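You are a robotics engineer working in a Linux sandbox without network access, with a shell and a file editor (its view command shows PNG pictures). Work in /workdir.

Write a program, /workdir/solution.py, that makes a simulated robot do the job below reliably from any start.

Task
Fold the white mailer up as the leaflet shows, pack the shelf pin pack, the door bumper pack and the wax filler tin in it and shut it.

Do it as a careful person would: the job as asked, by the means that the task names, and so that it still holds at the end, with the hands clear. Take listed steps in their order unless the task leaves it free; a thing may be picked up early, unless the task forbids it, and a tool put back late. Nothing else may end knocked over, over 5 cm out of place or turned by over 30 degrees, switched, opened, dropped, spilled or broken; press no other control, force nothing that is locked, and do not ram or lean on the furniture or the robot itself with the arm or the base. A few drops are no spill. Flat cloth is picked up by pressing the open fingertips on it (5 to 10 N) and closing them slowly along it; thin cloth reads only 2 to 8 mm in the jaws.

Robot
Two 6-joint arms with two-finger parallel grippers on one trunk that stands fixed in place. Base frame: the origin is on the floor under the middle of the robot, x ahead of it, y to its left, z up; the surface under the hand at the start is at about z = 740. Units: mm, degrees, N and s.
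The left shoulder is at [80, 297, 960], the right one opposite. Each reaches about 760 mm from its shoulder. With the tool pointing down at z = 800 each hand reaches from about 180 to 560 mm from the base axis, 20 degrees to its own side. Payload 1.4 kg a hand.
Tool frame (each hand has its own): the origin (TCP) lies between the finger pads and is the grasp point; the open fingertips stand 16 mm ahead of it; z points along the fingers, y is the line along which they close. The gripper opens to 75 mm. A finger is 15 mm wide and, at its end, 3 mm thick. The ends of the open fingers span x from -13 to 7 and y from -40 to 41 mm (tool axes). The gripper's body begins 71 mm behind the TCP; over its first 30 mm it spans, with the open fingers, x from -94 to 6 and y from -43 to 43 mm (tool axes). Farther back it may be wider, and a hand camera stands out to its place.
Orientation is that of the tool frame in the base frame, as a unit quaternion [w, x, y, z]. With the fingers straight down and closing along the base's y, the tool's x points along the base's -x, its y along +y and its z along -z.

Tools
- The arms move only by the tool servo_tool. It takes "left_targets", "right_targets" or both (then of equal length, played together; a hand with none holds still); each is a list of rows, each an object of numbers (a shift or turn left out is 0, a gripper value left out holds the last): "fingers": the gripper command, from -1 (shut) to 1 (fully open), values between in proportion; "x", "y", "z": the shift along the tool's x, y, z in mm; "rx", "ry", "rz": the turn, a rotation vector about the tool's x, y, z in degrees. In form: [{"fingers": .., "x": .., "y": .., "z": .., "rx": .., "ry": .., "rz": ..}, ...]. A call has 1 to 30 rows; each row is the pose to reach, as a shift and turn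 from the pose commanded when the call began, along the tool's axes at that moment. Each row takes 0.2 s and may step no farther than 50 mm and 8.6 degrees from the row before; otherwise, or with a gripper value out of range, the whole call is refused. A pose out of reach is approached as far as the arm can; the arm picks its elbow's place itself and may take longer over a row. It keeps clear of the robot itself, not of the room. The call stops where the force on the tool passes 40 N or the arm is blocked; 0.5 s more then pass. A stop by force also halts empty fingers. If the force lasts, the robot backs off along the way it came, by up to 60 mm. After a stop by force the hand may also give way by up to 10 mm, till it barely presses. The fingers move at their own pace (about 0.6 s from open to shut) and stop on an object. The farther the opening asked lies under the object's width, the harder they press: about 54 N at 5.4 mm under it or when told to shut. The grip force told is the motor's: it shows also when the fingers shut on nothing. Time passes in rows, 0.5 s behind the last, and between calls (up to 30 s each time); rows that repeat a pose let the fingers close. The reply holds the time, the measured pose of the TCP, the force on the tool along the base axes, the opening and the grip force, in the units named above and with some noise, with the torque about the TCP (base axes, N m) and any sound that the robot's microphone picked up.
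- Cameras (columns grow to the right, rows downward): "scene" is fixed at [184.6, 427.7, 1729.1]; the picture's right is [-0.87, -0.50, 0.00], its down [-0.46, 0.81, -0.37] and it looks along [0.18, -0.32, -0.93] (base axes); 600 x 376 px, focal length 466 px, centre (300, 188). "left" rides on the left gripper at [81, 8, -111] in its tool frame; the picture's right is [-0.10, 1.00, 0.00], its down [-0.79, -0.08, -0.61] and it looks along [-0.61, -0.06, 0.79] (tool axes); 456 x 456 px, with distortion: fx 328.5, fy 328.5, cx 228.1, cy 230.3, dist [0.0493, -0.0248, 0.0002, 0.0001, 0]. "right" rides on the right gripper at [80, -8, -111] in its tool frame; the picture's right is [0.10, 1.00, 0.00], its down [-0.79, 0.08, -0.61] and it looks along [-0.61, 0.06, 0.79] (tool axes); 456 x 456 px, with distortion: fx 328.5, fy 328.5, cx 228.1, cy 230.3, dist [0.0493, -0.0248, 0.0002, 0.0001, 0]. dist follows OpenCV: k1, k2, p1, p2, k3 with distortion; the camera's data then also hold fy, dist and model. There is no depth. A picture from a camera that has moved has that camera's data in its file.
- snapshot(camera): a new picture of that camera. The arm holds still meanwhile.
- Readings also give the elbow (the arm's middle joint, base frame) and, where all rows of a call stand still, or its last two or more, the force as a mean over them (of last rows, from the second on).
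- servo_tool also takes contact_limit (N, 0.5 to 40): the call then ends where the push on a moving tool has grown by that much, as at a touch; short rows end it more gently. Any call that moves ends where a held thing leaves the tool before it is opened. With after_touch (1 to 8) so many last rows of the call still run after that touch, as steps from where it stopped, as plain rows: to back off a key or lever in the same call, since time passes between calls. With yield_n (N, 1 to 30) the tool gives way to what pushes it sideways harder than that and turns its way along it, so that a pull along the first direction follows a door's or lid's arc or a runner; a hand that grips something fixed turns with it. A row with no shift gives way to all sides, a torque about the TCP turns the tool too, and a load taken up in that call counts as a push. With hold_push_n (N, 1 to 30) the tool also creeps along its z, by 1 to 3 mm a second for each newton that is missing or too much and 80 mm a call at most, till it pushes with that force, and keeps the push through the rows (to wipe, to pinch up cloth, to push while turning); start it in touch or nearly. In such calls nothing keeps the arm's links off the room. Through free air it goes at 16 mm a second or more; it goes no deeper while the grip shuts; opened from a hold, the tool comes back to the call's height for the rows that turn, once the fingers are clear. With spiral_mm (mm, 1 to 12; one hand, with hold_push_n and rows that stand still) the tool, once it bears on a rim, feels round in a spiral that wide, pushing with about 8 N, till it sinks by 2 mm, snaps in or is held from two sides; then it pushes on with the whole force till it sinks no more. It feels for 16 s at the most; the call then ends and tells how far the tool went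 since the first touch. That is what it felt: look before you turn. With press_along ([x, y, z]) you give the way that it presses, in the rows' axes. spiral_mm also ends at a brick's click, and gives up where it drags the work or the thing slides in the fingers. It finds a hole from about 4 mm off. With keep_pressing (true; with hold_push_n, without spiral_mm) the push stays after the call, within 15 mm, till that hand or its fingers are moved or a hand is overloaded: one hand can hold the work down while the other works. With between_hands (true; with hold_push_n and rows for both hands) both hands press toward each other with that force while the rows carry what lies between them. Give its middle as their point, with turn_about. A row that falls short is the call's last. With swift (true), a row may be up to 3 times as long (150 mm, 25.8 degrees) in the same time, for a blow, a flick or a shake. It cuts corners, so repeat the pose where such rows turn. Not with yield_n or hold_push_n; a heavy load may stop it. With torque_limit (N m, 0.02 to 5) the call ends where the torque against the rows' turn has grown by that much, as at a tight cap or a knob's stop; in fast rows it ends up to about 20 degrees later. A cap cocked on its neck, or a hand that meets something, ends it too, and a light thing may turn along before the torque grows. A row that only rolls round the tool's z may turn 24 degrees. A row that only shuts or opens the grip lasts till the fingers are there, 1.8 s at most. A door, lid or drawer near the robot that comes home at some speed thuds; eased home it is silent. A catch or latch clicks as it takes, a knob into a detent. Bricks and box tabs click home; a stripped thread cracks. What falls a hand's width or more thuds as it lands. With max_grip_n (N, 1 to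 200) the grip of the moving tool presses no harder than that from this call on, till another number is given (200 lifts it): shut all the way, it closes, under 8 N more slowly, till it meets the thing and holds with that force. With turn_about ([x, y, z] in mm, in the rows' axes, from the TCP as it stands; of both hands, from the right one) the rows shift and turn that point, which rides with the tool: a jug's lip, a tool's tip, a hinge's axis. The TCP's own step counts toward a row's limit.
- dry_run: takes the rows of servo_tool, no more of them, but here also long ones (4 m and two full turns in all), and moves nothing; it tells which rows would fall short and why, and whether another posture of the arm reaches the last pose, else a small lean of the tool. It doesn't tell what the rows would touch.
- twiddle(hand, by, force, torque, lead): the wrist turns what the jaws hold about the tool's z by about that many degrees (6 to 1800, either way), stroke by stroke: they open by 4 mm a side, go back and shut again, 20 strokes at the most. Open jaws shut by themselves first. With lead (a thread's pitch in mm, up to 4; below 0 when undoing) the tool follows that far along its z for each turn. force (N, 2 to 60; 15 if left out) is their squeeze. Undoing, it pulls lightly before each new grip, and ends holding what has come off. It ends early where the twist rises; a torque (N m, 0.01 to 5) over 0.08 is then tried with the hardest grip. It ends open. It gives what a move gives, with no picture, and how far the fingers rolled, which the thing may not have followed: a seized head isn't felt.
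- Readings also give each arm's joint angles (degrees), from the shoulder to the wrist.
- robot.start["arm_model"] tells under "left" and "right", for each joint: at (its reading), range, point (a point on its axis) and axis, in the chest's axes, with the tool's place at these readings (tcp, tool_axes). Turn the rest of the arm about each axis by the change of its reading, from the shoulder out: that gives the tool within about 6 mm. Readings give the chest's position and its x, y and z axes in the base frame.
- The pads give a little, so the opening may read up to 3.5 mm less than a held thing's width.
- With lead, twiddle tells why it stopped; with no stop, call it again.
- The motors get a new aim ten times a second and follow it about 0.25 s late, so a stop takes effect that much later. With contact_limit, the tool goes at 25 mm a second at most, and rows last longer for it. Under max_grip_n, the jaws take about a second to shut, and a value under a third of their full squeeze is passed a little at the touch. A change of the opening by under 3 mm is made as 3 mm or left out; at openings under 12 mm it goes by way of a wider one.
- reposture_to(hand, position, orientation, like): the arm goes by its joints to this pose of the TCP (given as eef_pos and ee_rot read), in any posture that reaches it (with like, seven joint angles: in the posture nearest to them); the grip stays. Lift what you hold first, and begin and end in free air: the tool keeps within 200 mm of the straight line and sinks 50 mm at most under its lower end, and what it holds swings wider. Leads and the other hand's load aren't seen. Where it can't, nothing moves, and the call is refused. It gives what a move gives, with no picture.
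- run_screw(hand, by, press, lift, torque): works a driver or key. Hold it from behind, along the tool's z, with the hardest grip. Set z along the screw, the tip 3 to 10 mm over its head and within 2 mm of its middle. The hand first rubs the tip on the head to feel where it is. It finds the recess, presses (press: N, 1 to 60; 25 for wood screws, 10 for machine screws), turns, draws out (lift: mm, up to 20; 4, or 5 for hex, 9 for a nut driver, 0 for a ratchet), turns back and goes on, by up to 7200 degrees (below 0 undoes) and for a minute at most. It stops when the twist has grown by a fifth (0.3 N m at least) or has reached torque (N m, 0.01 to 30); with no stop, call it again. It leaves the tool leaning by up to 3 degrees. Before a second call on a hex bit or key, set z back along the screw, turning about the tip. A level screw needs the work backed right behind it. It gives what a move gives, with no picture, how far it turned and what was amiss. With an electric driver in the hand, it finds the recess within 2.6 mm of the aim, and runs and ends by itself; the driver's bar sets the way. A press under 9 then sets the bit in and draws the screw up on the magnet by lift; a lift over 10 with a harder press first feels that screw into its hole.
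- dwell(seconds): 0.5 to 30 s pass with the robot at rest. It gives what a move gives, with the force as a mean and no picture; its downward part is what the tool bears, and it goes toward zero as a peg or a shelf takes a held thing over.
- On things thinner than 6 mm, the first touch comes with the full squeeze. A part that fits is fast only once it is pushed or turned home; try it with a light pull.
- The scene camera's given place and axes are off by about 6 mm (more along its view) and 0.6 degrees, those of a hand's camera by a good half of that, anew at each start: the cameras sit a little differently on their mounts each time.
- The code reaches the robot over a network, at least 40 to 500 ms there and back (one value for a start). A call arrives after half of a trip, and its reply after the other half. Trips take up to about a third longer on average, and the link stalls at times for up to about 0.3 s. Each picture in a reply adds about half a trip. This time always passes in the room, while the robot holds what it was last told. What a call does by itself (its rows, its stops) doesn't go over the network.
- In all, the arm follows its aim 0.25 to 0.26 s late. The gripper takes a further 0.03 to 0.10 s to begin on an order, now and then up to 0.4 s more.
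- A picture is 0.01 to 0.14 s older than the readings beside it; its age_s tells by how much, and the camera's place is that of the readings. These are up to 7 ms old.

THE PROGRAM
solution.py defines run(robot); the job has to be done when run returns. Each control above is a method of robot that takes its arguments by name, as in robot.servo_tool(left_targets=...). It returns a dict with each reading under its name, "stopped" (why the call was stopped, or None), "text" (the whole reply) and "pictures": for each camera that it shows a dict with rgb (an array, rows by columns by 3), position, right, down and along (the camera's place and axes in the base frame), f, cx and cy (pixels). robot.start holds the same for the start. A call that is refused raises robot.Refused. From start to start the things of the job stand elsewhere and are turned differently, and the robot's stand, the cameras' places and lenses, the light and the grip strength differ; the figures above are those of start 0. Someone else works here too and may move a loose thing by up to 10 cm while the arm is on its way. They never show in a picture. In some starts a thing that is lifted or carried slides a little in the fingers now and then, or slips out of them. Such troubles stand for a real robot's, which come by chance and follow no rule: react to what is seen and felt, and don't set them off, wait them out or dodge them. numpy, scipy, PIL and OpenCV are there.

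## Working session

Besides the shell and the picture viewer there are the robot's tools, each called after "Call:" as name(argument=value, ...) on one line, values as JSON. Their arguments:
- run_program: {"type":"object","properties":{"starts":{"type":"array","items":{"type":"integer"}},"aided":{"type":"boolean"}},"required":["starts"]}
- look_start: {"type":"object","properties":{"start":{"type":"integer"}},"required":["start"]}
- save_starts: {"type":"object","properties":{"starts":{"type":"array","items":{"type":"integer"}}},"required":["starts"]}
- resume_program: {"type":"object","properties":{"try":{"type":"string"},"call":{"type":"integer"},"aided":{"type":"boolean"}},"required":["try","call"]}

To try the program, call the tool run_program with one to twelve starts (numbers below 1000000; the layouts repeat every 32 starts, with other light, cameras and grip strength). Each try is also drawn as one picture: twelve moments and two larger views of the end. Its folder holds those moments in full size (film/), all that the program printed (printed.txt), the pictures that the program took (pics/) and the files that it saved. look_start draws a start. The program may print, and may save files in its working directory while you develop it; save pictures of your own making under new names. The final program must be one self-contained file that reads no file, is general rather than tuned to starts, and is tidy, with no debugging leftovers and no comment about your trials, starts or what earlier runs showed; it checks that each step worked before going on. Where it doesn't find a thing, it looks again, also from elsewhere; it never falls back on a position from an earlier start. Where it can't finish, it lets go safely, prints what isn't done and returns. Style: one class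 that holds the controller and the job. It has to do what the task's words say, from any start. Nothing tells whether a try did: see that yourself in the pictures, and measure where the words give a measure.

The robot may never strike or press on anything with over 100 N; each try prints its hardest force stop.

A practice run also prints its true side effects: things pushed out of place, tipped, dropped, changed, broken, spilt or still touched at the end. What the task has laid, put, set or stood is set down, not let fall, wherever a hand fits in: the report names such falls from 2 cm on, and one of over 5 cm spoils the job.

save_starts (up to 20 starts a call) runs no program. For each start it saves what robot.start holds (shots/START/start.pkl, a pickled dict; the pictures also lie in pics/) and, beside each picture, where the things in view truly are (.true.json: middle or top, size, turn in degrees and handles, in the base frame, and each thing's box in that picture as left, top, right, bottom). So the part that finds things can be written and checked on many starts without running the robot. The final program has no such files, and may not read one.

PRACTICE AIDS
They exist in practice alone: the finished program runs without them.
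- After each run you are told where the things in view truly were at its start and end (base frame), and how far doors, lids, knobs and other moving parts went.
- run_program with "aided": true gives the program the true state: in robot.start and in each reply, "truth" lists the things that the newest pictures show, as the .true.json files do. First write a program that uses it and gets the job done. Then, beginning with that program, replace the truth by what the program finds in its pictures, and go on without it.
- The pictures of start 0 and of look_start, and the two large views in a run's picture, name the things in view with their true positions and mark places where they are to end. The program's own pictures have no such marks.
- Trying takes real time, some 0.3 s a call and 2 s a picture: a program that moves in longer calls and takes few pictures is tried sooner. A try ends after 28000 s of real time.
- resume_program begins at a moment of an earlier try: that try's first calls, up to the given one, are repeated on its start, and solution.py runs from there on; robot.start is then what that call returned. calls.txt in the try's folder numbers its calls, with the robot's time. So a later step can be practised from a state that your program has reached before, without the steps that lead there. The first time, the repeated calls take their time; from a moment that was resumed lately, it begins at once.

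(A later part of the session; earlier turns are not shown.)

```bash
cd /workdir; cat src/f_lid.py; cat off.py; cat src/dev.py
```

```text
    # ---------------------------------------------------------------- shutting

    def pin(self, hand, x=80, y=-34):
        """Holds the box down with shut fingers laid on the front end of a side wall."""
        def at(rise=0.0):
            side = 90 + 105 * SIGN[hand]
            return self.box @ shift(-x * SIGN[hand], y, 69 + rise) @ tool(side + 110 * SIGN[hand], 57, side)

        if norm(self.force[hand]):
            return
        self.approach(hand, lambda: at(14), 0, max_grip_n=20)
        self.move(hand, at(10))
        self.settle(hand)
        self.move(hand, at(), step=5)
        self.press(hand, 9)
        self.note('pinned', hand)

    def fold_wing(self, hand):
        name = hand + ' wing'

        def at(a, back=0.0):
            H = self.hinge(name)
            up = np.sign(H[2, 1])
            return H @ ry(-a) @ shift(36, up * 82) @ rx(-90 * up) @ tool(0, 38) @ shift(z=-back)

        self.approach(hand, lambda: at(self.angle[name], 45), 40, 185, name)
        self.twist(hand, name, at)
        self.look(hand)

    def step_wings(self):
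        for hand, other in ((R, L), (L, R)):
            if self.angle[hand + ' wing'] >= 82:
                continue
            self.take_wall(hand)
            x, y, yaw = {L: (378, 30, -95), R: (372, -12, -81)}[hand]
            self.carry([hand], [(max(x, self.near + 42), y, yaw)])
            self.let_go(hand, 30, 40)
            self.move(hand, shift(0, 60 * SIGN[hand], 20) @ self.aim(hand))
            self.look(hand, doubt=8)
            self.pin(other)
            for _ in range(3):
                if self.angle[hand + ' wing'] < 82:
                    self.fold_wing(hand)
            if self.angle[hand + ' wing'] < 82:
                raise Trouble(f'the {hand} wing does not stay in')
            self.fix(hand + ' wing', self.angle[hand + ' wing'])
            if hand == R:
                self.park(R, L)

    def step_tuck(self):
        def at(lid, a, back=0.0, along=0):
            H = self.hinge('tuck', {**self.angle, 'lid': lid})
            return self.across(H, (38 + back) * cos(a), (38 + back) * sin(a), a - 90, along, 40)

        if self.angle['tuck'] > 35:
            return
        self.pin(R)
        self.approach(L, lambda: at(self.angle['lid'], self.angle['tuck'], 14, -100), 50, height=215)
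        lid, start = self.angle['lid'], self.angle['tuck']
        self.move(L, at(lid, start), step=14)
        self.take(L, 35)
        self.move(L, [at(*stage) for stage in np.linspace((lid, start), (-14, 90), 16)[1:]], wait=1)
        self.note('over', L)
        self.dwell(7)
        self.move(L, [at(*stage) for stage in np.linspace((-14, 90), (3, 47), 7)[1:]])
        self.fingers(L, 30)
        self.move(L, at(3, 47, 28))
        self.bent('lid', 0, 4)
        self.bent('tuck', 46, 8)
        self.look(L, R)
        self.move(L, shift(-20, 0, 25) @ self.aim(L))
        if self.angle['tuck'] <= 35:
            raise Trouble('the tuck takes no crease')

    def jaws(self, lid, bend, depth, slack=0.0, reach=34):
        """Tool pose and opening with one fingertip on the tuck and the other behind the lid,
        `depth` under their crease."""
        near, far = apply(ry(-bend), (reach, 0, -1.5))[::2], np.array([-depth, -1.5 - slack])
        H = self.hinge('tuck', {**self.angle, 'lid': lid})
        return self.across(H, *near, heading(far - near), 0, 32, norm(far - near) / 2), norm(far - near)

    def thumb(self, lid, tilt=0, gap=58):
        """Tool pose with one fingertip on the lid and the other free before it."""
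        H = self.hinge('tuck', {**self.angle, 'lid': lid})
        return self.across(H, -36, -1.5, tilt - lid - 90, 0, 32, -gap / 2)

    def open_lid(self):
        """Bends a half shut lid back up, with one finger before the edge of the tuck."""
        def at(lid, before=0):
            H = self.hinge('tuck', {**self.angle, 'lid': lid})
            edge, tilt = apply(ry(-self.angle['tuck']), (57, 0, 0))[::2], np.interp(lid, (0, 50), (8, 30))
            return self.across(H, *edge, tilt - lid - 90, 0, 32, 37.5 - before) @ shift(z=26)

        self.pin(R, 83, -54)                            # clear of the wing
        self.approach(L, lambda: at(self.angle['lid'], 14) @ shift(z=-50), 75, 215)
        start = self.angle['lid']
        self.bent('lid', 14)
        self.move(L, [at(start, 14)] + [at(lid) for lid in np.linspace(start, -16, 8)], step=12, swing=4)
        self.note('opened', L)
        self.dwell(8)
        self.move(L, [at(lid) for lid in np.linspace(-6, 28, 4)] + [at(28, 8) @ shift(z=-55)], step=14)
        self.doubt['tuck'] = 16
        self.measure(L, 'lid', 'tuck')

    def lower_lid(self):
        """Clamps the tuck under the lid between the fingers and leads it down behind the front wall."""
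        def follow(down, *stages):
            poses, gaps = zip(*(self.jaws(max(angle, min(angle + lid - 3, 38)), *rest) for angle, *rest in stages))
            self.move(L, list(poses), gap=list(gaps), force=(0, 0, -down), step=5, swing=3, wait=1)
            self.note(f'{stages[-1]}', L)

        self.pin(R)
        lid, bend = self.angle['lid'], self.angle['tuck']
        first = (bend, -34 * cos(bend), 14)
        T, gap = self.jaws(lid, *first)
        self.travel({L: shift(-50, 0, 40) @ T}, {L: gap}, 215, max_grip_n=40)
        self.move(L, [shift(-20, 0, 32) @ T, shift(z=14) @ T])
        self.settle(L)
        closing = [(12, 72, -10, 15), (12, 90, 0, 15), (13, 105, 11, 12), (15, 120, 23, 6), (18, 135, 35), (18, 140, 36)]
        follow(0, (2, *first), (10, bend + 8, -34 * cos(bend + 8), 14))
        follow(2, *(stage for stage in closing if stage[1] > min(bend + 8, 130)))
        if apply(self.actual(L), TIP)[2] > apply(self.aim(L), TIP)[2] + 24:
            self.bent('lid', lid)
            self.bent('tuck', 50)
            raise Trouble('a finger is caught on the edge of the lid')
        follow(2, (26, 136, 36), (36, 132, 36))
        self.travel({R: shift(0, -60, 30) @ self.aim(R)}, height=85)
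        follow(3, (50, 130, 36), (62, 128, 36))
        follow(3, (68, 124, 36), (74, 112, 36))
        T = self.aim(L)
        self.close_in({L: T}, (6, 6, 12))
        self.note('closed in', L)
        lead = self.aim(L) @ inv(T)
        self.bent('lid', 50)
        self.bent('tuck', 76)
        self.move(L, [lead @ self.thumb(75, 25, 48), lead @ self.thumb(76, 10)], gap=[48, 58], step=4, swing=3, wait=1)
        self.note('released', L)
        self.move(L, [lead @ self.thumb(82), lead @ self.thumb(90)], step=4, swing=3, wait=1)

    def step_lid(self):
        """Shuts the lid, presses it home and sees whether it stays."""
        if self.angle['lid'] < 62 and self.doubt['lid'] <= 4:
            if self.angle['lid'] > 27:
                self.open_lid()
            self.step_tuck()
            self.lower_lid()
        else:
            self.approach(L, lambda: shift(z=25) @ self.thumb(self.angle['lid']), 58, 170)
            self.move(L, [self.thumb(a) for a in np.linspace(self.angle['lid'], 90, 5)], step=4, swing=3, wait=1)
        self.note('down', L)
        self.press(L, 7, 5)
        self.press(L, 15, 6)
        self.note('pressed', L)
        height = apply(self.actual(L), TIP)[2] - TABLE
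        self.move(L, shift(z=70) @ self.aim(L), force=(0, 0, 0), step=8)
        self.park(R)
        self.fix('lid', 91)
        self.fix('tuck', 88)
        with suppress(Trouble):
            if 55 < height < 72 and self.look(L, doubt=8) > 0.52:
                return self.park(L)
        self.bent('lid', 52)
        self.bent('tuck', 58)
        raise Trouble('the lid does not stay shut')

    # ---------------------------------------------------------------- the job

    def free(self, hand):
        """Lets go of the mailer and lifts the hand out over it."""
        tip = apply(inv(self.box) @ self.aim(hand), TIP)
        with suppress(Trouble):
            self.let_go(hand, 75 if tip[2] > 72 else min(75, self.opening(hand) + 22))
        for height in (120, 180, 235) if norm(tip[:2]) < 130 else (120,):
            with suppress(Trouble):
                self.move(hand, self.raised(self.aim(hand), height), step=15)

    def withdraw(self):
        """Sets down or lets go of what the hands hold and takes them aside."""
        self.told = dict.fromkeys(SIGN)
        for hand in SIGN:
            with suppress(Trouble):
                self.relax(hand)
        if self.load and self.gap[R] == 0 and self.holds(self.load[0]):
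            with suppress(Trouble):
                self.move(R, [self.raised(self.aim(R), 100), self.gate()], by_joints=True, step=24)
                self.put(*self.load, 55)
        self.load = None
        for hand in SIGN:
            if not self.parked(hand):
                self.free(hand)
                self.park(hand, height=0)

    def recover(self):
        """Finds out anew how the mailer and the things lie."""
        self.withdraw()
        if self.left:
            self.doubt = dict.fromkeys(self.doubt, 20)
            with suppress(Trouble):
                self.look(doubt=16)
            hand = L if self.box[1, 3] > 0 else R
            self.face(hand, apply(self.box, (0, 0, 30)), 190)
            self.look(hand, doubt=12)
            with suppress(Trouble):
                self.measure(hand, *self.doubt)
            self.withdraw()

    def attempt(self, step, mend):
        """Carries out a step; if it meets with trouble, mends matters and does it again."""
        for tries in range(1, 4):
            try:
                if tries > 1:
                    mend()
                return step()
            except (Trouble, self.robot.Refused) as trouble:
                self.troubled(trouble)
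                if tries == 3:
                    raise

    def run(self):
        """Takes the steps in their order. If one fails for good, lets go and tells what is not done."""
        steps = [(self.step_calibrate, 'find the blank and the things'),
                 (self.step_clear, 'make room'),
                 (self.step_turn, 'turn the blank'),
                 (self.step_front, 'raise the front wall'),
                 (self.step_carry, 'bring the blank before both hands'),
                 (self.step_front_ears, 'fold the front ears in'),
                 (self.step_crease_sides, 'crease the sides'),
                 (self.step_back_ears, 'fold the back ears in'),
                 (self.step_left_side, 'raise the back wall and lock the left side'),
                 (self.step_right_side, 'lock the right side'),
                 (self.step_pack, 'pack the things'),
                 (self.step_wings, "fold the lid's wings in"),
                 (self.step_tuck, 'crease the tuck'),
                 (self.step_lid, 'shut the lid')]
        for k, (step, _) in enumerate(steps):
            try:
                self.attempt(step, self.recover)
            except (Trouble, self.robot.Refused) as trouble:
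                with suppress(Trouble, self.robot.Refused):
                    self.withdraw()
                print(f'Gave up: {trouble}. Not done: {", ".join(words for _, words in steps[k:])}.')
                return
        print('The mailer is folded, packed and shut.')


def run(robot):
    Job(robot).run()
# offline access to the sources
import glob,pickle,json,time,sys
exec(''.join(open(f).read() for f in sorted(glob.glob('/workdir/src/[a-f]_*.py'))))
np.set_printoptions(precision=1,suppress=True,linewidth=200)
def start(n):
    st=pickle.load(open(f'/workdir/shots/{n}/start.pkl','rb'))
    th={t['name']:t for g in glob.glob(f'/workdir/shots/{n}/pics/*.true.json') for t in json.load(open(g))['things']}
    return Job(SimpleNamespace(start=st)),st,th
def draw(j,shot,S=1,text=''):
    im=np.clip(shot.rgb[...,::-1],0,255).astype(np.uint8).copy(); im[shot.free==0]=im[shot.free==0]*np.array([.8,.8,1])+np.array([0,0,0])
    cs,_=cv2.findContours(shot.free,cv2.RETR_LIST,cv2.CHAIN_APPROX_NONE); cv2.drawContours(im,cs,-1,(160,0,160),1)
    im=cv2.resize(im,None,fx=S,fy=S,interpolation=cv2.INTER_CUBIC)
    C=j.viewpoint(shot); o,P,g=visible_edges(j.frames(),shot,C)
    if len(o):
        uv=pixels(shot,C,P)[0]; off,cl,fr=steps_near(shot,uv,unit(g@C[:3,:2]),6); met=((abs(off)<2)&(cl>.1)).any(1)
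        for p,m,f in zip(uv,met,fr):
            if f: cv2.circle(im,tuple((((p+.5)*S-.5)*8).round().astype(int).tolist()),10,(0,220,0) if m else (0,0,255),-1,cv2.LINE_AA,3)
    cv2.putText(im,text,(3,14),0,.5,(0,255,255),1)
    return im
def sheet(ims,cols,out='/workdir/v/a.png',scale=1):
    h=max(i.shape[0] for i in ims); w=max(i.shape[1] for i in ims); M=np.zeros((h*-(-len(ims)//cols),w*cols,3),np.uint8)
    for k,i in enumerate(ims): M[k//cols*h:k//cols*h+i.shape[0],k%cols*w:k%cols*w+i.shape[1]]=i
    cv2.imwrite(out,cv2.resize(M,None,fx=scale,fy=scale,interpolation=cv2.INTER_AREA))
def records(d):
    f=open(f'/workdir/runs/{d}/rec.pkl','rb'); out=[]
    while True:
        try: out.append(pickle.load(f))
        except EOFError: return out
def reshot(j,r):
    j.reply=r['reply']; j.sent=r['sent']; j.bracket=r['bracket']; s=j.develop(r['cam'],{**r['p'],'rgb':cv2.imdecode(r['p']['rgb'],1)}); s.r=r; s.id=r['id']; return s

Job.STEPS=['calibrate','clear','turn','front','carry','front_ears','crease_sides','back_ears','left_side','right_side','pack','wings','tuck','lid']
FIRST=FIRST or 'calibrate'
import sys, pickle, traceback, builtins, time
np.set_printoptions(precision=1,suppress=True,linewidth=200)
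LOG=open('log.txt','w')
def print(*a): LOG.write(' '.join(map(str,a))+'\n'); LOG.flush()
REC=open('rec.pkl','wb')
def tname(n):
    n=n[13:].replace(' wall top',' top').replace(' wall','').replace('lid wing','wing').replace(' flap','')
    return n
def short(n): return ''.join(w[0] for w in n.split()) if ' ' in n else n
class Proxy:
    def __init__(s,r,n): s.r=r; s.n=n; s.start=r.start; s.Refused=r.Refused; s.truth={}; s.age={}; s.B=None; s.eat(r.start)
    def eat(s,r):
        for t in r.get('truth',[]):
            if 'now' in t and t['name'].startswith('white mailer '): s.truth[tname(t['name'])]=t['now']; s.age[tname(t['name'])]=s.n
            if t['name']=='white mailer': s.B=(*t['centre'][:2],t['yaw'],t['tilt'])
            if not t['name'].startswith('white'): s.truth[t['name']]=t
    def __getattr__(s,name):
        def call(**k):
            r=getattr(s.r,name)(**k); s.n+=1; s.eat(r)
            if r.get('stopped') or r.get('heard'): print(f'  [{s.n}] !!',(r.get('stopped') or '')[:70],r.get('heard',''))
            return r
        return call
class Dev(Job):
    seen={}; bias=None
    def note(s,tag,hand=None):
        p=s.robot; ch={k:v for k,v in p.truth.items() if k in PANELS and abs(v-s.seen.get(k,0))>(0.5 if k in('back','front') else 1.4)}; s.seen.update(ch); o=''
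        if p.B and norm(np.subtract(p.B,s.seen.get('B',0)))>1.9: s.seen['B']=p.B; o=f' B{tuple(round(v) for v in p.B)}'.replace(', ',',')
        if hand:
            Bi=inv(s.box); t=apply(Bi@s.actual(hand),TIP); e=t-apply(Bi@s.aim(hand),TIP); I=lambda v:'['+' '.join(map(str,v.round().astype(int)))+']'
            o=f'{hand[0]} {I(t)} e{I(e)} F{I(Bi[:3,:3]@s.reply[hand+"_force"])} g{s.opening(hand)}/{s.reply[hand+"_grip_force"]:.0f}'+o
        print(f'[{p.n}] {tag}',o,*[f'{short(k)}:{v:.0f}' for k,v in ch.items()])
    def report(s):
        if s.robot.B: print('   items',*[f"{k[:4]} {apply(inv(flat(*s.robot.B[:3])),t['centre']).round()} {wrap(t['yaw']-s.robot.B[2]):.0f} t{t['tilt']}" for k,t in s.robot.truth.items() if k in SIZES])
    def troubled(s,t):
        print(f'  [{s.robot.n}] TROUBLE',str(t)[:110],'@',' '.join(f'{f.name}:{f.lineno}' for f in traceback.extract_tb(t.__traceback__)[::-1] if f.name not in('stream','play','move','move_both','attempt','<listcomp>')))
        for c in ('scene',L,R): s.shoot(c)
        s.note('then',L); s.note('then',R)
    def keepit(s,**k): pickle.dump(k,REC); REC.flush()
    def develop(s,cam,p):
        shot=Job.develop(s,cam,p); r=s.robot; shot.id=(r.n,cam)
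        s.keepit(kind='shot',id=shot.id,cam=cam,p={**p,'rgb':cv2.imencode('.jpg',np.asarray(p['rgb']),[1,97,0x7,0x111111])[1]},reply={k:v for k,v in s.reply.items() if k not in('pictures','truth','text')},
            sent=dict(s.sent),truth=dict(r.truth),B=r.B,box=s.box,angle=dict(s.angle),bracket=s.bracket,error=s.error)
        return shot
    def study(s,shots,doubt):
        p=s.robot; before=dict(s.doubt); fresh={k:v for k,v in p.truth.items() if k in PANELS and p.age.get(k,-9)>=p.n-len(shots)}; box0=s.box
        who=[f.name for f in traceback.extract_stack()[::-1] if f.name not in('study','look','measure','approach')][0]
        s.keepit(kind='study',ids=[x.id for x in shots],box=s.box,angle=dict(s.angle),doubt=before,arg=doubt,truth=fresh,B=p.B,error=s.error,bias=s.bias,who=who)
        t0=time.process_time(); o=''
        try: share=Job.study(s,shots,doubt); o+=f'{share:.2f}'
        except Trouble:
            if not (FIX and p.B): raise
            o+='LOST'
        if p.B:
            e=unflat(s.box)-p.B[:3]-(0 if s.bias is None else s.bias); e[2]=wrap(e[2]); o+=f' e{e}' if abs(e).max()>2 else ''
            if FIX and s.bias is not None and (abs(e)>(6,6,2.5)).any(): s.box=flat(*(p.B[:3]+s.bias)); o+=' FIXBOX'
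        for k in PANELS:
            d=s.angle[k]-fresh.get(k,s.angle[k])
            if before.get(k,0)>4 or abs(d)>3: o+=f' {short(k)}={s.angle[k]:.0f}({d:+.0f}~{s.doubt.get(k,0):.0f})'+'?'*(k not in fresh)
            if FIX and k in before and abs(d)>5 and not (s.doubt[k]>4 and who in('pinch_up','stand_up','twist_in','raise_back')): s.angle[k]=fresh[k]; o+='FIX'
        s.note(f'look {who} {o}'+(f' {time.process_time()-t0:.0f}s' if time.process_time()-t0>3 else ''))
        return share
    def sight(s,name,shots,middle=(480,-40),span=360):
        p=s.robot; s.keepit(kind='sight',name=name,ids=[x.id for x in shots],middle=middle,span=span,box=s.box,angle=dict(s.angle),truth=p.truth.get(name),error=s.error,bias=s.bias)
        ok=Job.sight(s,name,shots,middle,span); t=p.truth.get(name); o=''
        if ok and t:
            b=np.zeros(3) if s.bias is None else s.bias; tr=np.array([*t['centre'][:2],t.get('yaw',0)])+b; e=s.things[name]-tr; e[2]=wrap(2*e[2])/2*(name!=TIN); o=f'e{e.round()}'
            if FIX and abs(e).max()>20: s.things[name]=tuple(tr); o+=' FIX'
        print(f'[{p.n}] sight {name[:4]}',np.round(s.things[name]) if ok else 'NONE',o); return ok
    def calibrate(s):
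        shots=Job.calibrate(s)
        if s.robot.B: s.bias=unflat(s.box)-s.robot.B[:3]; s.bias[2]=0
        print('  bias',s.bias,'L',s.error[L][6:12],'R',s.error[R][6:12],'edge',s.table_edge(shots)); return shots
    def table_side(s,shots):
        y=Job.table_side(s,shots); print('  side',y); return y
def run(robot):
    st=pickle.loads(STATE) if STATE else None
    p=Proxy(robot,st['n'] if st else 0)
    if st: p.start={**robot.start,'pictures':{h:robot.snapshot(camera=h)['pictures'][h] for h in SIGN}}; p.n+=2
    j=Dev(p); states={}
    if st: j.__dict__.update(st['job']); p.truth={**st['truth'],**p.truth}; p.B=p.B or st['B']; Dev.seen=dict(st['truth'])
    def keep(name):
        states[name]=pickle.dumps(dict(n=p.n,job={k:v for k,v in j.__dict__.items() if k not in('robot','reply','found')},truth=p.truth,B=p.B)); pickle.dump(states,open('states.pkl','wb'))
    steps=Job.STEPS[Job.STEPS.index(FIRST):]
    try:
        for name in steps:
            keep(name); print(f'== {name} [{p.n}] t={j.reply["time_s"]:.0f}')
            if name==UNTIL: break
            j.attempt(getattr(j,'step_'+name),j.recover)
        else: keep('end'); print(f'== end [{p.n}] t={j.reply["time_s"]:.0f}')
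    except Exception:
        print('  File '+' < '.join(f'{f.name}:{f.lineno}' for f in traceback.extract_tb(sys.exc_info()[2])[::-1])+'\n'+repr(sys.exc_info()[1]))
    return j
```

```bash
cd /workdir; cat src/b_motion.py; cat src/e_pack.py
```

```text
class Job:
    def __init__(self, robot):
        self.robot = robot
        self.reply = robot.start
        self.bracket = {h: inv(self.read(h)) @ self.given(robot.start['pictures'][h]) for h in SIGN}
        self.error = {'scene': np.zeros(6), L: np.zeros(18), R: np.zeros(18)}   # of camera, joints and shoulder
        self.stand = {h: self.footing(h) for h in SIGN}
        self.sent = {h: self.read(h) for h in SIGN}       # the pose that the robot was last told
        self.q = {h: self.joints(h) for h in SIGN}        # the joint angles last aimed at
        self.way = {h: np.zeros(6) for h in SIGN}         # the way that each joint last went
        self.trim = {h: np.zeros(6) for h in SIGN}
        self.force = {h: np.zeros(3) for h in SIGN}       # what each hand is to press with ...
        self.contact = {h: TIP for h in SIGN}             # ... at this point of the tool
        self.gap = {h: 75.0 for h in SIGN}
        self.told = dict.fromkeys(SIGN)                   # the opening that the robot was last told
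        self.heard = ''
        self.bench = (385, 170, -90)                      # where both hands reach the mailer best
        self.box = flat(*self.bench)
        self.angle = dict.fromkeys(PANELS, 0.0)
        self.doubt = {}                                   # how far off the angle of each bent flap may be
        self.things = {}                                  # name: (x, y, yaw) of what is still to be packed
        self.load = None                                  # the thing in the right hand and the pose that took it
        self.near = self.far = self.left = self.right = 0     # how far the table is known to be free

    # ---------------------------------------------------------------- arms

    def read(self, hand):
        w, x, y, z = self.reply[hand + '_ee_rot']
        return pose(Rotation.from_quat([x, y, z, w]).as_matrix(), self.reply[hand + '_eef_pos'])

    def joints(self, hand, read=None):
        """The joint angles behind the play in the gears, for a pose as the motors tell it."""
        q = inverse(hand, self.read(hand) if read is None else read)[0]
        return q - BACKLASH * np.clip(2 * (inverse(hand, self.sent[hand])[0] - q) / STICTION, -1, 1)

    def footing(self, hand):
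        """Where the arm truly stands. Its errors are counted about the tool's home, as they cancel there."""
        told, bent = (forward(hand, HOME + offset)[:3, 3] for offset in (0, self.error[hand][6:12]))
        return shift(*told) @ awry(self.error[hand][12:]) @ ry(-0.65) @ shift(*-bent)

    def limbs(self, hand, q):
        """True frames of the joints and of the tool."""
        return self.stand[hand] @ links(hand, HOME + GEARING * (q - HOME) + self.error[hand][6:12])

    def place(self, hand, q):
        return self.limbs(hand, q)[-1]

    def reach(self, hand, T):
        """Joint angles that truly give a tool pose, and how much room is left to any limit of the arm."""
        q, room = inverse(hand, inv(self.stand[hand]) @ T)
        q = HOME + (q - HOME - self.error[hand][6:12]) / GEARING
        return q, min(room, (q - LIMITS[:, 0]).min(), (LIMITS[:, 1] - q).min())

    def actual(self, hand):
        return self.place(hand, self.joints(hand))

    def aim(self, hand):
        return self.place(hand, self.q[hand])

    def opening(self, hand):
        return self.reply[hand + '_finger_gap']

    def solve(self, hand, T):
        """Joint angles for a tool pose. At the edge of the reach the tool leans a little about its fingertips."""
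        tip = apply(T, TIP)
        pivot = shift(*tip) @ rz(heading(tip[:2] - (60, 300 * SIGN[hand])))
        for lean in sorted(range(-14, 15), key=abs):
            q, room = self.reach(hand, pivot @ ry(lean) @ inv(pivot) @ T)
            if room >= 1:
                return q
        raise Trouble(f'the {hand} hand cannot reach {tip.round()}')

    def choose(self, hand, options, poses, room=6, over=0):
        """The first option whose poses the hand reaches with room to spare and with its body
        that much over the table, else the roomiest."""
        return max(options, key=lambda option: min(
            room, *(min(self.reach(hand, T)[1], headroom(T) - over) for T in poses(*option))))

    def play(self, paths, gaps=None, forces=None, **options):
        """Runs paths of joint angles. The aims lead the soft joints by their friction
        and by what it takes to press with the wanted force."""
        aims, fingers = {}, {}
        for hand, path in paths.items():
            before = self.force[hand]
            after = np.array((forces or {}).get(hand, before), float)
            aims[hand] = [inverse(hand, self.sent[hand])[0]]
            for i, q in enumerate(path):
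                last = self.force[hand]
                self.force[hand] = before + (after - before) * min(1, (i + 1) / np.clip(len(path) - 1, 1, 3))
                self.way[hand] = np.clip(self.way[hand] + (q - self.q[hand]) / 0.2, -1, 1)
                self.q[hand] = q
                J = jacobian(hand, q, self.contact[hand])
                give = np.degrees(np.r_[self.force[hand] @ J[:, :3], min(last, self.force[hand], key=norm) @ J[:, 3:]] / STIFFNESS)
                aim = q + STICTION * self.way[hand] + self.trim[hand] + give
                for _ in range(20 if norm(give) else 0):  # the robot takes no aim in its bench or far from the tool
                    far = norm((forward(hand, aim) - forward(hand, q))[:3, 3]) > 128
                    if not far and clearance({hand: aim}) > 4:
                        break
                    aim -= give / 20 * np.repeat([far, 1], 3)
                aims[hand].append(np.clip(aim, LIMITS[:, 0] + 1, LIMITS[:, 1] - 1))
            wanted = (gaps or {}).get(hand)
            fingers[hand] = np.broadcast_to(self.gap[hand] if wanted is None else wanted, len(path))
            self.gap[hand] = fingers[hand][-1]
        self.stream([{h: (forward(h, aims[h][i + 1]), fingers[h][i]) for h in paths}
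                     for i in range(len(path))], options)

    def stream(self, rows, options):
        """Sends rows of {hand: (pose, opening)} in as many calls as it takes. A stop makes both
        hands forget their aims; after a harmless one they take them up again."""
        idle, repeated = {h: (self.sent[h], self.gap[h]) for h in SIGN if h not in rows[0]}, False
        for _ in range(40):
            fine, before = [], self.sent
            for row in rows:
                steps = [inv(before[h]) @ T for h, (T, _) in row.items()]
                n = int(max(max(norm(D[:3, 3]) / 45, norm(turn_of(D)) / 8.2) for D in steps)) + 1
                fine += [{h: (blend(before[h], T, (i + 1) / n), gap) for h, (T, gap) in row.items()} for i in range(n)]
                before = {h: T for h, (T, _) in row.items()}
            targets = {}
            for row in fine[:30]:
                for hand, (T, gap) in row.items():
                    D = inv(self.sent[hand]) @ T
                    values = dict(zip(('x', 'y', 'z', 'rx', 'ry', 'rz'), map(float, [*D[:3, 3], *turn_of(D)])))
                    if hand not in idle and (gap != self.told[hand] or 'max_grip_n' in options):
                        values['fingers'], self.told[hand] = float(np.clip(gap / 37.5 - 1, -1, 1)), gap
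                    targets.setdefault(hand + '_targets', []).append(values)
            self.reply = self.robot.servo_tool(**targets, **options)
            self.heard += self.reply.get('heard', '')
            stopped = self.reply['stopped']
            short = [key for key in self.reply if 'out of reach' in key]
            done = min(30, len(fine))
            self.sent.update({hand: T for hand, (T, _) in fine[done - 1].items()})
            lost = [hand for hand in SIGN if stopped or any(hand in key for key in short)]
            self.sent.update({hand: self.read(hand) for hand in lost})
            self.told.update(dict.fromkeys(lost))
            if short and not (stopped or repeated) and all(norm((self.actual(h) - self.aim(h))[:3, 3]) < 25 for h in lost):
                rows, repeated = fine[-1:] * 3, True      # the hand has got there, and only its aim is lost
                continue
            if short or (stopped and 'left the tool' not in stopped):
                for hand in lost:
                    self.q[hand], self.force[hand] = self.joints(hand), np.zeros(3)
                raise Trouble(stopped or f'{short[0]}: {self.reply[short[0]]}')
            rows = fine[done:]
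            if stopped:
                found = re.search(r'row (\d+)', stopped)
                rows = [{**idle, **row} for row in fine[min(int(found[1]) if found else done, len(fine) - 1):]]
                options = {key: value for key, value in options.items() if key != 'max_grip_n'}
            if not rows:
                return
        raise Trouble('a move does not come to its end')

    def move_both(self, goals, gaps=None, forces=None, step=30, swing=6, by_joints=False, wait=0, **options):
        """Leads each hand through its list of poses; an opening may be given for each pose."""
        gaps = gaps or {}
        paths, fingers = {h: [] for h in goals}, {h: [] for h in goals}
        at, opening = {h: self.aim(h) for h in goals}, dict(self.gap)
        for k in range(len(next(iter(goals.values())))):
            def between(h, t):
                if by_joints:
                    return self.place(h, (1 - t) * self.reach(h, at[h])[0] + t * self.solve(h, goals[h][k]))
                return blend(at[h], goals[h][k], t)

            parts = [inv(between(h, i / 4)) @ between(h, (i + 1) / 4) for h in goals for i in range(4)]
            n = int(4 * max(max(norm(D[:3, 3]) / step, norm(turn_of(D)) / swing) for D in parts) - 1e-3) + 1
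            for h in goals:
                paths[h] += [self.solve(h, between(h, (i + 1) / n)) for i in range(n)]
                if np.ndim(gaps.get(h)):
                    fingers[h] += list(np.linspace(opening[h], gaps[h][k], n + 1)[1:])
                    opening[h] = gaps[h][k]
                else:
                    fingers[h] += [self.gap[h] if gaps.get(h) is None else gaps[h]] * n
                at[h] = goals[h][k]
        self.play({h: p + p[-1:] * wait for h, p in paths.items()},
                  {h: f + f[-1:] * wait for h, f in fingers.items()}, forces, **options)

    def move(self, hand, poses, gap=None, force=None, **options):
        self.move_both({hand: poses if isinstance(poses, list) else [poses]}, {hand: gap},
                       None if force is None else {hand: force}, **options)

    def press(self, hand, down, rows=4):
        self.play({hand: [self.q[hand]] * rows}, forces={hand: (0, 0, -down)})

    def fingers(self, hand, gap, rows=2, **options):
        self.play({hand: [self.q[hand]] * rows}, {hand: gap}, **options)

    def dwell(self, seconds):
        """A crease that is held for a while keeps more of its bend."""
        self.reply = self.robot.dwell(seconds=seconds)
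        self.heard += self.reply.get('heard', '')

    def grip(self, hand, newtons):
        """Shuts the fingers where they are and tells the opening."""
        self.fingers(hand, 0, rows=4, max_grip_n=newtons)
        return self.opening(hand)

    def settle(self, hand):
        """Works off what is left of the hand's error in free air."""
        for _ in range(2):
            if norm(apply(self.actual(hand), TIP) - apply(self.aim(hand), TIP)) < 1.2:
                return
            error = self.q[hand] - self.joints(hand)
            slack = inverse(hand, self.sent[hand])[0] - self.joints(hand)
            self.way[hand] = np.where(abs(error) > 0.08, np.sign(error), np.clip(slack / STICTION, -1, 1))
            self.trim[hand] += np.where(error * slack > 0, np.clip(slack - STICTION * self.way[hand], -1, 1)
                                        * (abs(slack) > STICTION), 0)
            self.play({hand: [self.q[hand]]})

    def relax(self, hand):
        """Aims the hand at where it is, so that it no longer strains at what it touches."""
        self.q[hand], self.way[hand], self.trim[hand] = self.joints(hand), np.zeros(6), np.zeros(6)
        self.play({hand: [self.q[hand]] * 2}, forces={hand: (0, 0, 0)})

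    def close_in(self, goals, most):
        """Moves the aims on by what the loaded fingertips fall short of their goals."""
        for _ in range(2):
            lag = {h: apply(T, TIP) - apply(self.actual(h), TIP) for h, T in goals.items()}
            self.move_both({h: [shift(*np.clip(lag[h], -np.array(most), most)) @ self.aim(h)] for h in goals}, step=8, wait=1)

    def raised(self, T, height):
        return shift(z=max(0, TABLE + height - apply(T, TIP)[2])) @ T

    def travel(self, goals, gaps=None, height=100, **options):
        """Takes hands up to a height, across and down to their goals; round by their own
        sides where the direct way is too narrow."""
        for hand in goals:
            self.trim[hand], self.contact[hand] = np.zeros(6), TIP
        if any(norm(self.force[h]) or apply(self.aim(h), TIP)[2] < TABLE + height - 5 for h in goals):
            self.move_both({h: [self.raised(self.aim(h), height)] for h in goals}, forces={h: (0, 0, 0) for h in goals})
        stops = {h: [self.raised(T, height), T] for h, T in goals.items()}
        over = {h: self.solve(h, stops[h][0]) for h in goals}
        room = [clearance({**self.q, **{h: (1 - t) * self.q[h] + t * over[h] for h in goals}}) for t in np.linspace(0, 1, 15)]
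        if min(room) < min(room[0], room[-1], 8) - 3 or any(self.parked(h) for h in goals):
            stops = {h: [self.aside(h)] + stops[h] for h in goals}
        self.move_both(stops, gaps, step=42, swing=8, by_joints=True, **options)

    def aside(self, hand):
        return shift(270, 400 * SIGN[hand], TABLE + 200) @ tool(180)

    def nook(self, hand):
        """Where a hand waits: swung out so far that the arm hides nothing from the scene camera."""
        shoulder = shift(60, 300 * SIGN[hand])
        return shoulder @ rz({L: 70, R: -30}[hand]) @ inv(shoulder) @ self.aside(hand)

    def parked(self, hand):
        return norm((self.aim(hand) - self.nook(hand))[:3, 3]) < 20

    def park(self, *hands, height=100):
        hands = [hand for hand in hands if not self.parked(hand)]
        if hands:
            self.travel({h: self.aside(h) for h in hands}, height=height)
            self.move_both({h: [self.nook(h)] for h in hands}, step=42, swing=8, by_joints=True)

    # ---------------------------------------------------------------- the mailer's geometry

    def hinge(self, name, angle=None, box=None):
        """Frame of a panel's crease."""
        parent, frame, _ = PANELS[name]
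        if parent is None:
            return (self.box if box is None else box) @ frame
        return self.panel(parent, angle, box) @ frame

    def panel(self, name, angle=None, box=None):
        return self.hinge(name, angle, box) @ ry(-(angle or self.angle)[name])

    def touches(self, hand, postures, margin):
        """Whether an arm comes that near to a raised flap in any of these postures."""
        balls = [spheres(hand, self.limbs(hand, q)) for q in postures]
        middles, radii = np.vstack([p for p, _ in balls]), np.hstack([r + margin for _, r in balls])
        for name, (_, _, outline) in PANELS.items():
            frame = self.panel(name)
            p = apply(inv(frame), middles)
            beyond = np.maximum(0, np.maximum(np.min(outline, 0) - p[:, :2], p[:, :2] - np.max(outline, 0)))
            if frame[2, 2] < 0.99 and (np.hypot(norm(beyond), p[:, 2]) < radii).any():
                return True
        return False

    def across(self, H, x, z, tilt, along=0, lean=0, aside=0):
        """Tool pose that closes across the crease H. The point `aside` from the middle of the
        fingertips toward the crease's parent lies at (x, z), and `along` farther from the robot
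        than the crease's origin. The body tilts over the parent and leans toward the robot."""
        away = np.sign(H[0, 1] - H[1, 1] / 3)
        return H @ shift(x, along * away, z) @ ry(-tilt) @ shift(aside) @ tool(-90 * away, lean, -90 * away)


    # ---------------------------------------------------------------- packing

    @staticmethod
    def clasp(x, y, way, lean, tilt=0):
        """Tool pose that holds a thing on the table at (x, y) and leans to the heading `way`."""
        return flat(x, y, way) @ shift(z=5 + abs(tilt) * 0.4) @ rx(tilt) @ shift(-lean / 6) @ tool(0, lean)

    def gate(self):
        """A pose beside the box from which the right hand gets both into it and round its lid."""
        return shift(z=110) @ self.clasp(385, -150, 195, 30)

    def fits(self, T, rise=55, margin=8):
        """Whether the right hand gets from the gate down to a pose without touching the mailer."""
        (low, room), (high, more) = self.reach(R, T), self.reach(R, shift(z=rise) @ T)
        return (min(room, more) > margin - 5 and headroom(T) > 18 and clearance({**self.q, R: low}) > margin
                and not self.touches(R, [low, *np.linspace(high, self.reach(R, self.gate())[0], 8)], margin))

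    def crowds(self, name, points):
        """Whether another thing lies at one of these points."""
        others = [np.float32(outline_of(key, yaw) + (x, y)) for key, (x, y, yaw) in self.things.items() if key != name]
        return any(room_at(p, [other]) < 5 for p in points for other in others)

    def hemmed(self, name, x, y, way):
        """Whether another thing is in the way of the fingers that take this one."""
        aside = np.outer((1, -1), SIZES[name][0] / 2 + np.array([6, 16])).flat
        return self.crowds(name, apply(flat(x, y, way), cuboid((-12, 0, 10), aside, [0])))

    def clasps(self, name, *spot):
        """The (heading, lean) with which the right hand can take a thing where it lies or at a spot, the easiest first."""
        x, y, yaw = spot + tuple(self.things[name][len(spot):])
        home = heading([60 - x, -300 - y])
        ways = home + np.arange(-80, 81, 20) if name == TIN else (yaw + 90, yaw - 90)
        options = [(way, lean) for way in ways if not self.hemmed(name, x, y, way)
                   for lean in range(0, 37, 6) if self.fits(self.clasp(x, y, way, lean))]
        return sorted(options, key=lambda option: abs(wrap(option[0] - home)) + abs(option[1] - 27))

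    def holds(self, name):
        return abs(self.opening(R) - SIZES[name][0]) < 8

    def retire(self, *moved):
        """Takes the empty right hand back to the gate and looks for the things that may have moved."""
        self.load = None
        self.move(R, self.gate(), gap=75, by_joints=True, step=42, swing=8)
        if moved:
            self.find(*moved)

    def close_look(self, name, leeway):
        """Measures a thing's place with the hand's camera; tells whether it is about where it was, else retires."""
        before = self.things[name]
        if not self.sight(name, [self.shoot(R)], before[:2], 60):
            return self.retire(name)
        return norm(np.subtract(self.things[name], before)[:2]) < leeway or self.retire()

    def pick(self, name, way, lean):
        """Takes a thing from the table to the gate; tells whether it arrived."""
        turned = self.things[name][2]
        self.travel({R: shift(z=55) @ self.clasp(*self.things[name][:2], way, lean)}, {R: 75}, height=55)
        if not self.close_look(name, 15):
            return False
        x, y, yaw = self.things[name]
        T = self.clasp(x, y, way + (wrap(2 * (yaw - turned)) / 2 if name != TIN else 0), lean)
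        if not self.fits(T, margin=0):
            return self.retire()
        self.move(R, shift(z=24) @ T, gap=SIZES[name][0] + 24)
        self.settle(R)
        self.move(R, T, step=8, wait=1)
        if apply(self.actual(R), TIP)[2] > apply(T, TIP)[2] + 7:        # a finger has landed on something
            self.note('landed', R)
            self.move(R, shift(z=55) @ T)
            return self.retire(*self.things)
        self.grip(R, 18)
        self.note('gripped', R)
        if self.holds(name):
            self.load = (name, T)
        else:
            self.fingers(R, 75, 3)
        self.move(R, shift(z=55) @ T, step=15)
        if self.holds(name):
            self.move(R, self.gate(), by_joints=True, step=24)
        return self.holds(name) or self.retire(name)

    def put(self, name, T, height):
        """Sets the held thing down from a height; tells whether it was still held then."""
        self.move(R, shift(z=height) @ T, by_joints=True, step=24)
        self.settle(R)
        if not self.holds(name):
            return False
        self.move(R, shift(z=10) @ T, step=14)
        self.move(R, T, step=4, wait=1)
        self.note('down', R)
        held, self.load = self.holds(name), None
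        self.fingers(R, SIZES[name][0] + 9, 3)
        self.move(R, shift(z=height) @ T, step=18)
        return held

    def free_spot(self, name, outlines, lean):
        """The nearest place right of the mailer where a thing is out of the way and in easy reach. It
        is set down there with the hand at some lean or, with none, slid there."""
        start, shoulder = np.array(self.things[name][:2]), np.array([60, -300])
        others = [other[:2] for key, other in self.things.items() if key != name]

        def merit(p):
            room = [norm(p - np.array(other)) - 35 for other in others]
            room += [norm(np.linspace(start, p, 12) - other).min() - 10 for other in others if lean is None]
            return min(*room, room_at(p, outlines), 55) - norm(p - start) / 100 - max(0, norm(p - shoulder) - 470) / 6

        spots = product(np.arange(max(self.near + 45, 260), 570, 10.0), np.arange(self.right, -30, 10.0))
        for spot in sorted(spots, key=merit, reverse=True):
            way = heading(shoulder - spot)
            if (not self.hemmed(name, *spot, way) and all(self.fits(self.clasp(*spot, way, k)) for k in (24, 30, lean or 24))
                    and (lean or self.clasps(name, *spot))):
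                return spot
        self.things[name] = self.things.pop(name)       # the others go first and make room
        raise Trouble(f'there is no room for the {name}')

    def draw(self, name, spot):
        """Pulls a thing toward a spot with the shut fingers, hooked over its far edge if they reach it."""
        start, (width, length, height) = np.array(self.things[name][:2]), SIZES[name]
        way, home = spot - start, heading((60, -300) - start)
        slant = 0 if name == TIN else heading(way) - self.things[name][2]
        edge = 0.5 / max(abs(cos(slant)) / width, abs(sin(slant)) / length)
        poses = (shift(*start - beyond * unit(way), TABLE + height - under) @ tool(home + aside + roll, lean, home + aside)
                 for beyond, under in ((edge + 7, 4), (edge - 8, 0), (0, 0), (-10, 0))
                 for lean in (20, 32, 44, 52, 58, 63, 5, -15) for aside in (0, 20, 40) for roll in (0, 85, -85))
        T = next((T for T in poses if not self.crowds(name, [apply(T, TIP)])
                  and all(self.fits(shift(*way * k / 5) @ T, 18) for k in range(6))), None)
        if T is None:
            raise Trouble(f'the {name} lies out of reach')
        self.travel({R: shift(z=18) @ T}, {R: 0}, height=height + 14, max_grip_n=20)
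        if self.close_look(name, 10):
            self.move(R, T, step=5)
            self.press(R, 4)
            self.note('hooked', R)
            self.move(R, shift(*way) @ T, force=(*2.6 * unit(way), -4), step=12, wait=1)
            self.note('drawn', R)
            self.relax(R)
            self.move(R, shift(*-6 * unit(way), 45) @ self.aim(R))
            self.retire(*self.things)

    def fetch(self, name, outlines):
        """Brings a thing to a spot clear of some outlines, turned for an easy grip, or else the
        thing that hems it in; tells the spot."""
        x, y, yaw = self.things[name]
        if name != TIN and self.hemmed(name, x, y, yaw + 90):
            nearest = sorted(self.things, key=lambda other: norm(np.subtract(self.things[other][:2], (x, y))))[1]
            name = nearest if self.clasps(nearest) else name
        options = self.clasps(name)
        spot = self.free_spot(name, outlines, max(options[0][1], 12) if options else None)
        self.note(f'fetch {name} to {spot} by {options[:1]}')
        if not options:
            self.draw(name, spot)
        elif self.pick(name, *options[0]):
            self.put(name, self.clasp(*spot, heading([60 - spot[0], -300 - spot[1]]), max(options[0][1], 12)), 55)
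            self.retire(name)
        return spot

    def inside(self, name):
        return (abs(apply(inv(self.box), (*self.things[name][:2], 0))[:2]) < (85, 60)).all()

    def pack(self, name):
        x, y, way, (least, most), tilt = BERTHS[name]
        for _ in range(10):
            options = [option for option in self.clasps(name) if least - 6 <= option[1] <= most + 6]
            if not options:
                self.fetch(name, self.footprint(self.box))
                continue
            grasp = min(options, key=lambda option: abs(option[1] - np.clip(option[1], least, most)))
            self.note(f'{name} {grasp}')
            if self.pick(name, *grasp):
                self.look()
                T = shift(z=3.5) @ self.clasp(*apply(self.box, (x, y, 0))[:2], unflat(self.box)[2] + way,
                                              np.clip(grasp[1], least, most), tilt)
                beside = shift(-25, -150, 95) @ T
                self.move(R, beside, by_joints=True, step=24)
                done = self.put(name, T, 95)
                seen = self.sight(name, [self.shoot(R)], apply(T, TIP)[:2], 40)
                self.move(R, beside)
                if done or (seen and self.inside(name)):
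                    self.retire()
                    return self.things.pop(name)
                self.retire(name)
            if self.inside(name):                       # it has slipped from the fingers into the box
                return self.things.pop(name)
        raise Trouble(f'the {name} does not get into the mailer')

    def step_pack(self):
        self.travel({R: self.gate()}, {R: 75})
        self.look(R)
        self.find(*self.things)
        for name in list(self.things):
            self.pack(name)
            self.report()
```

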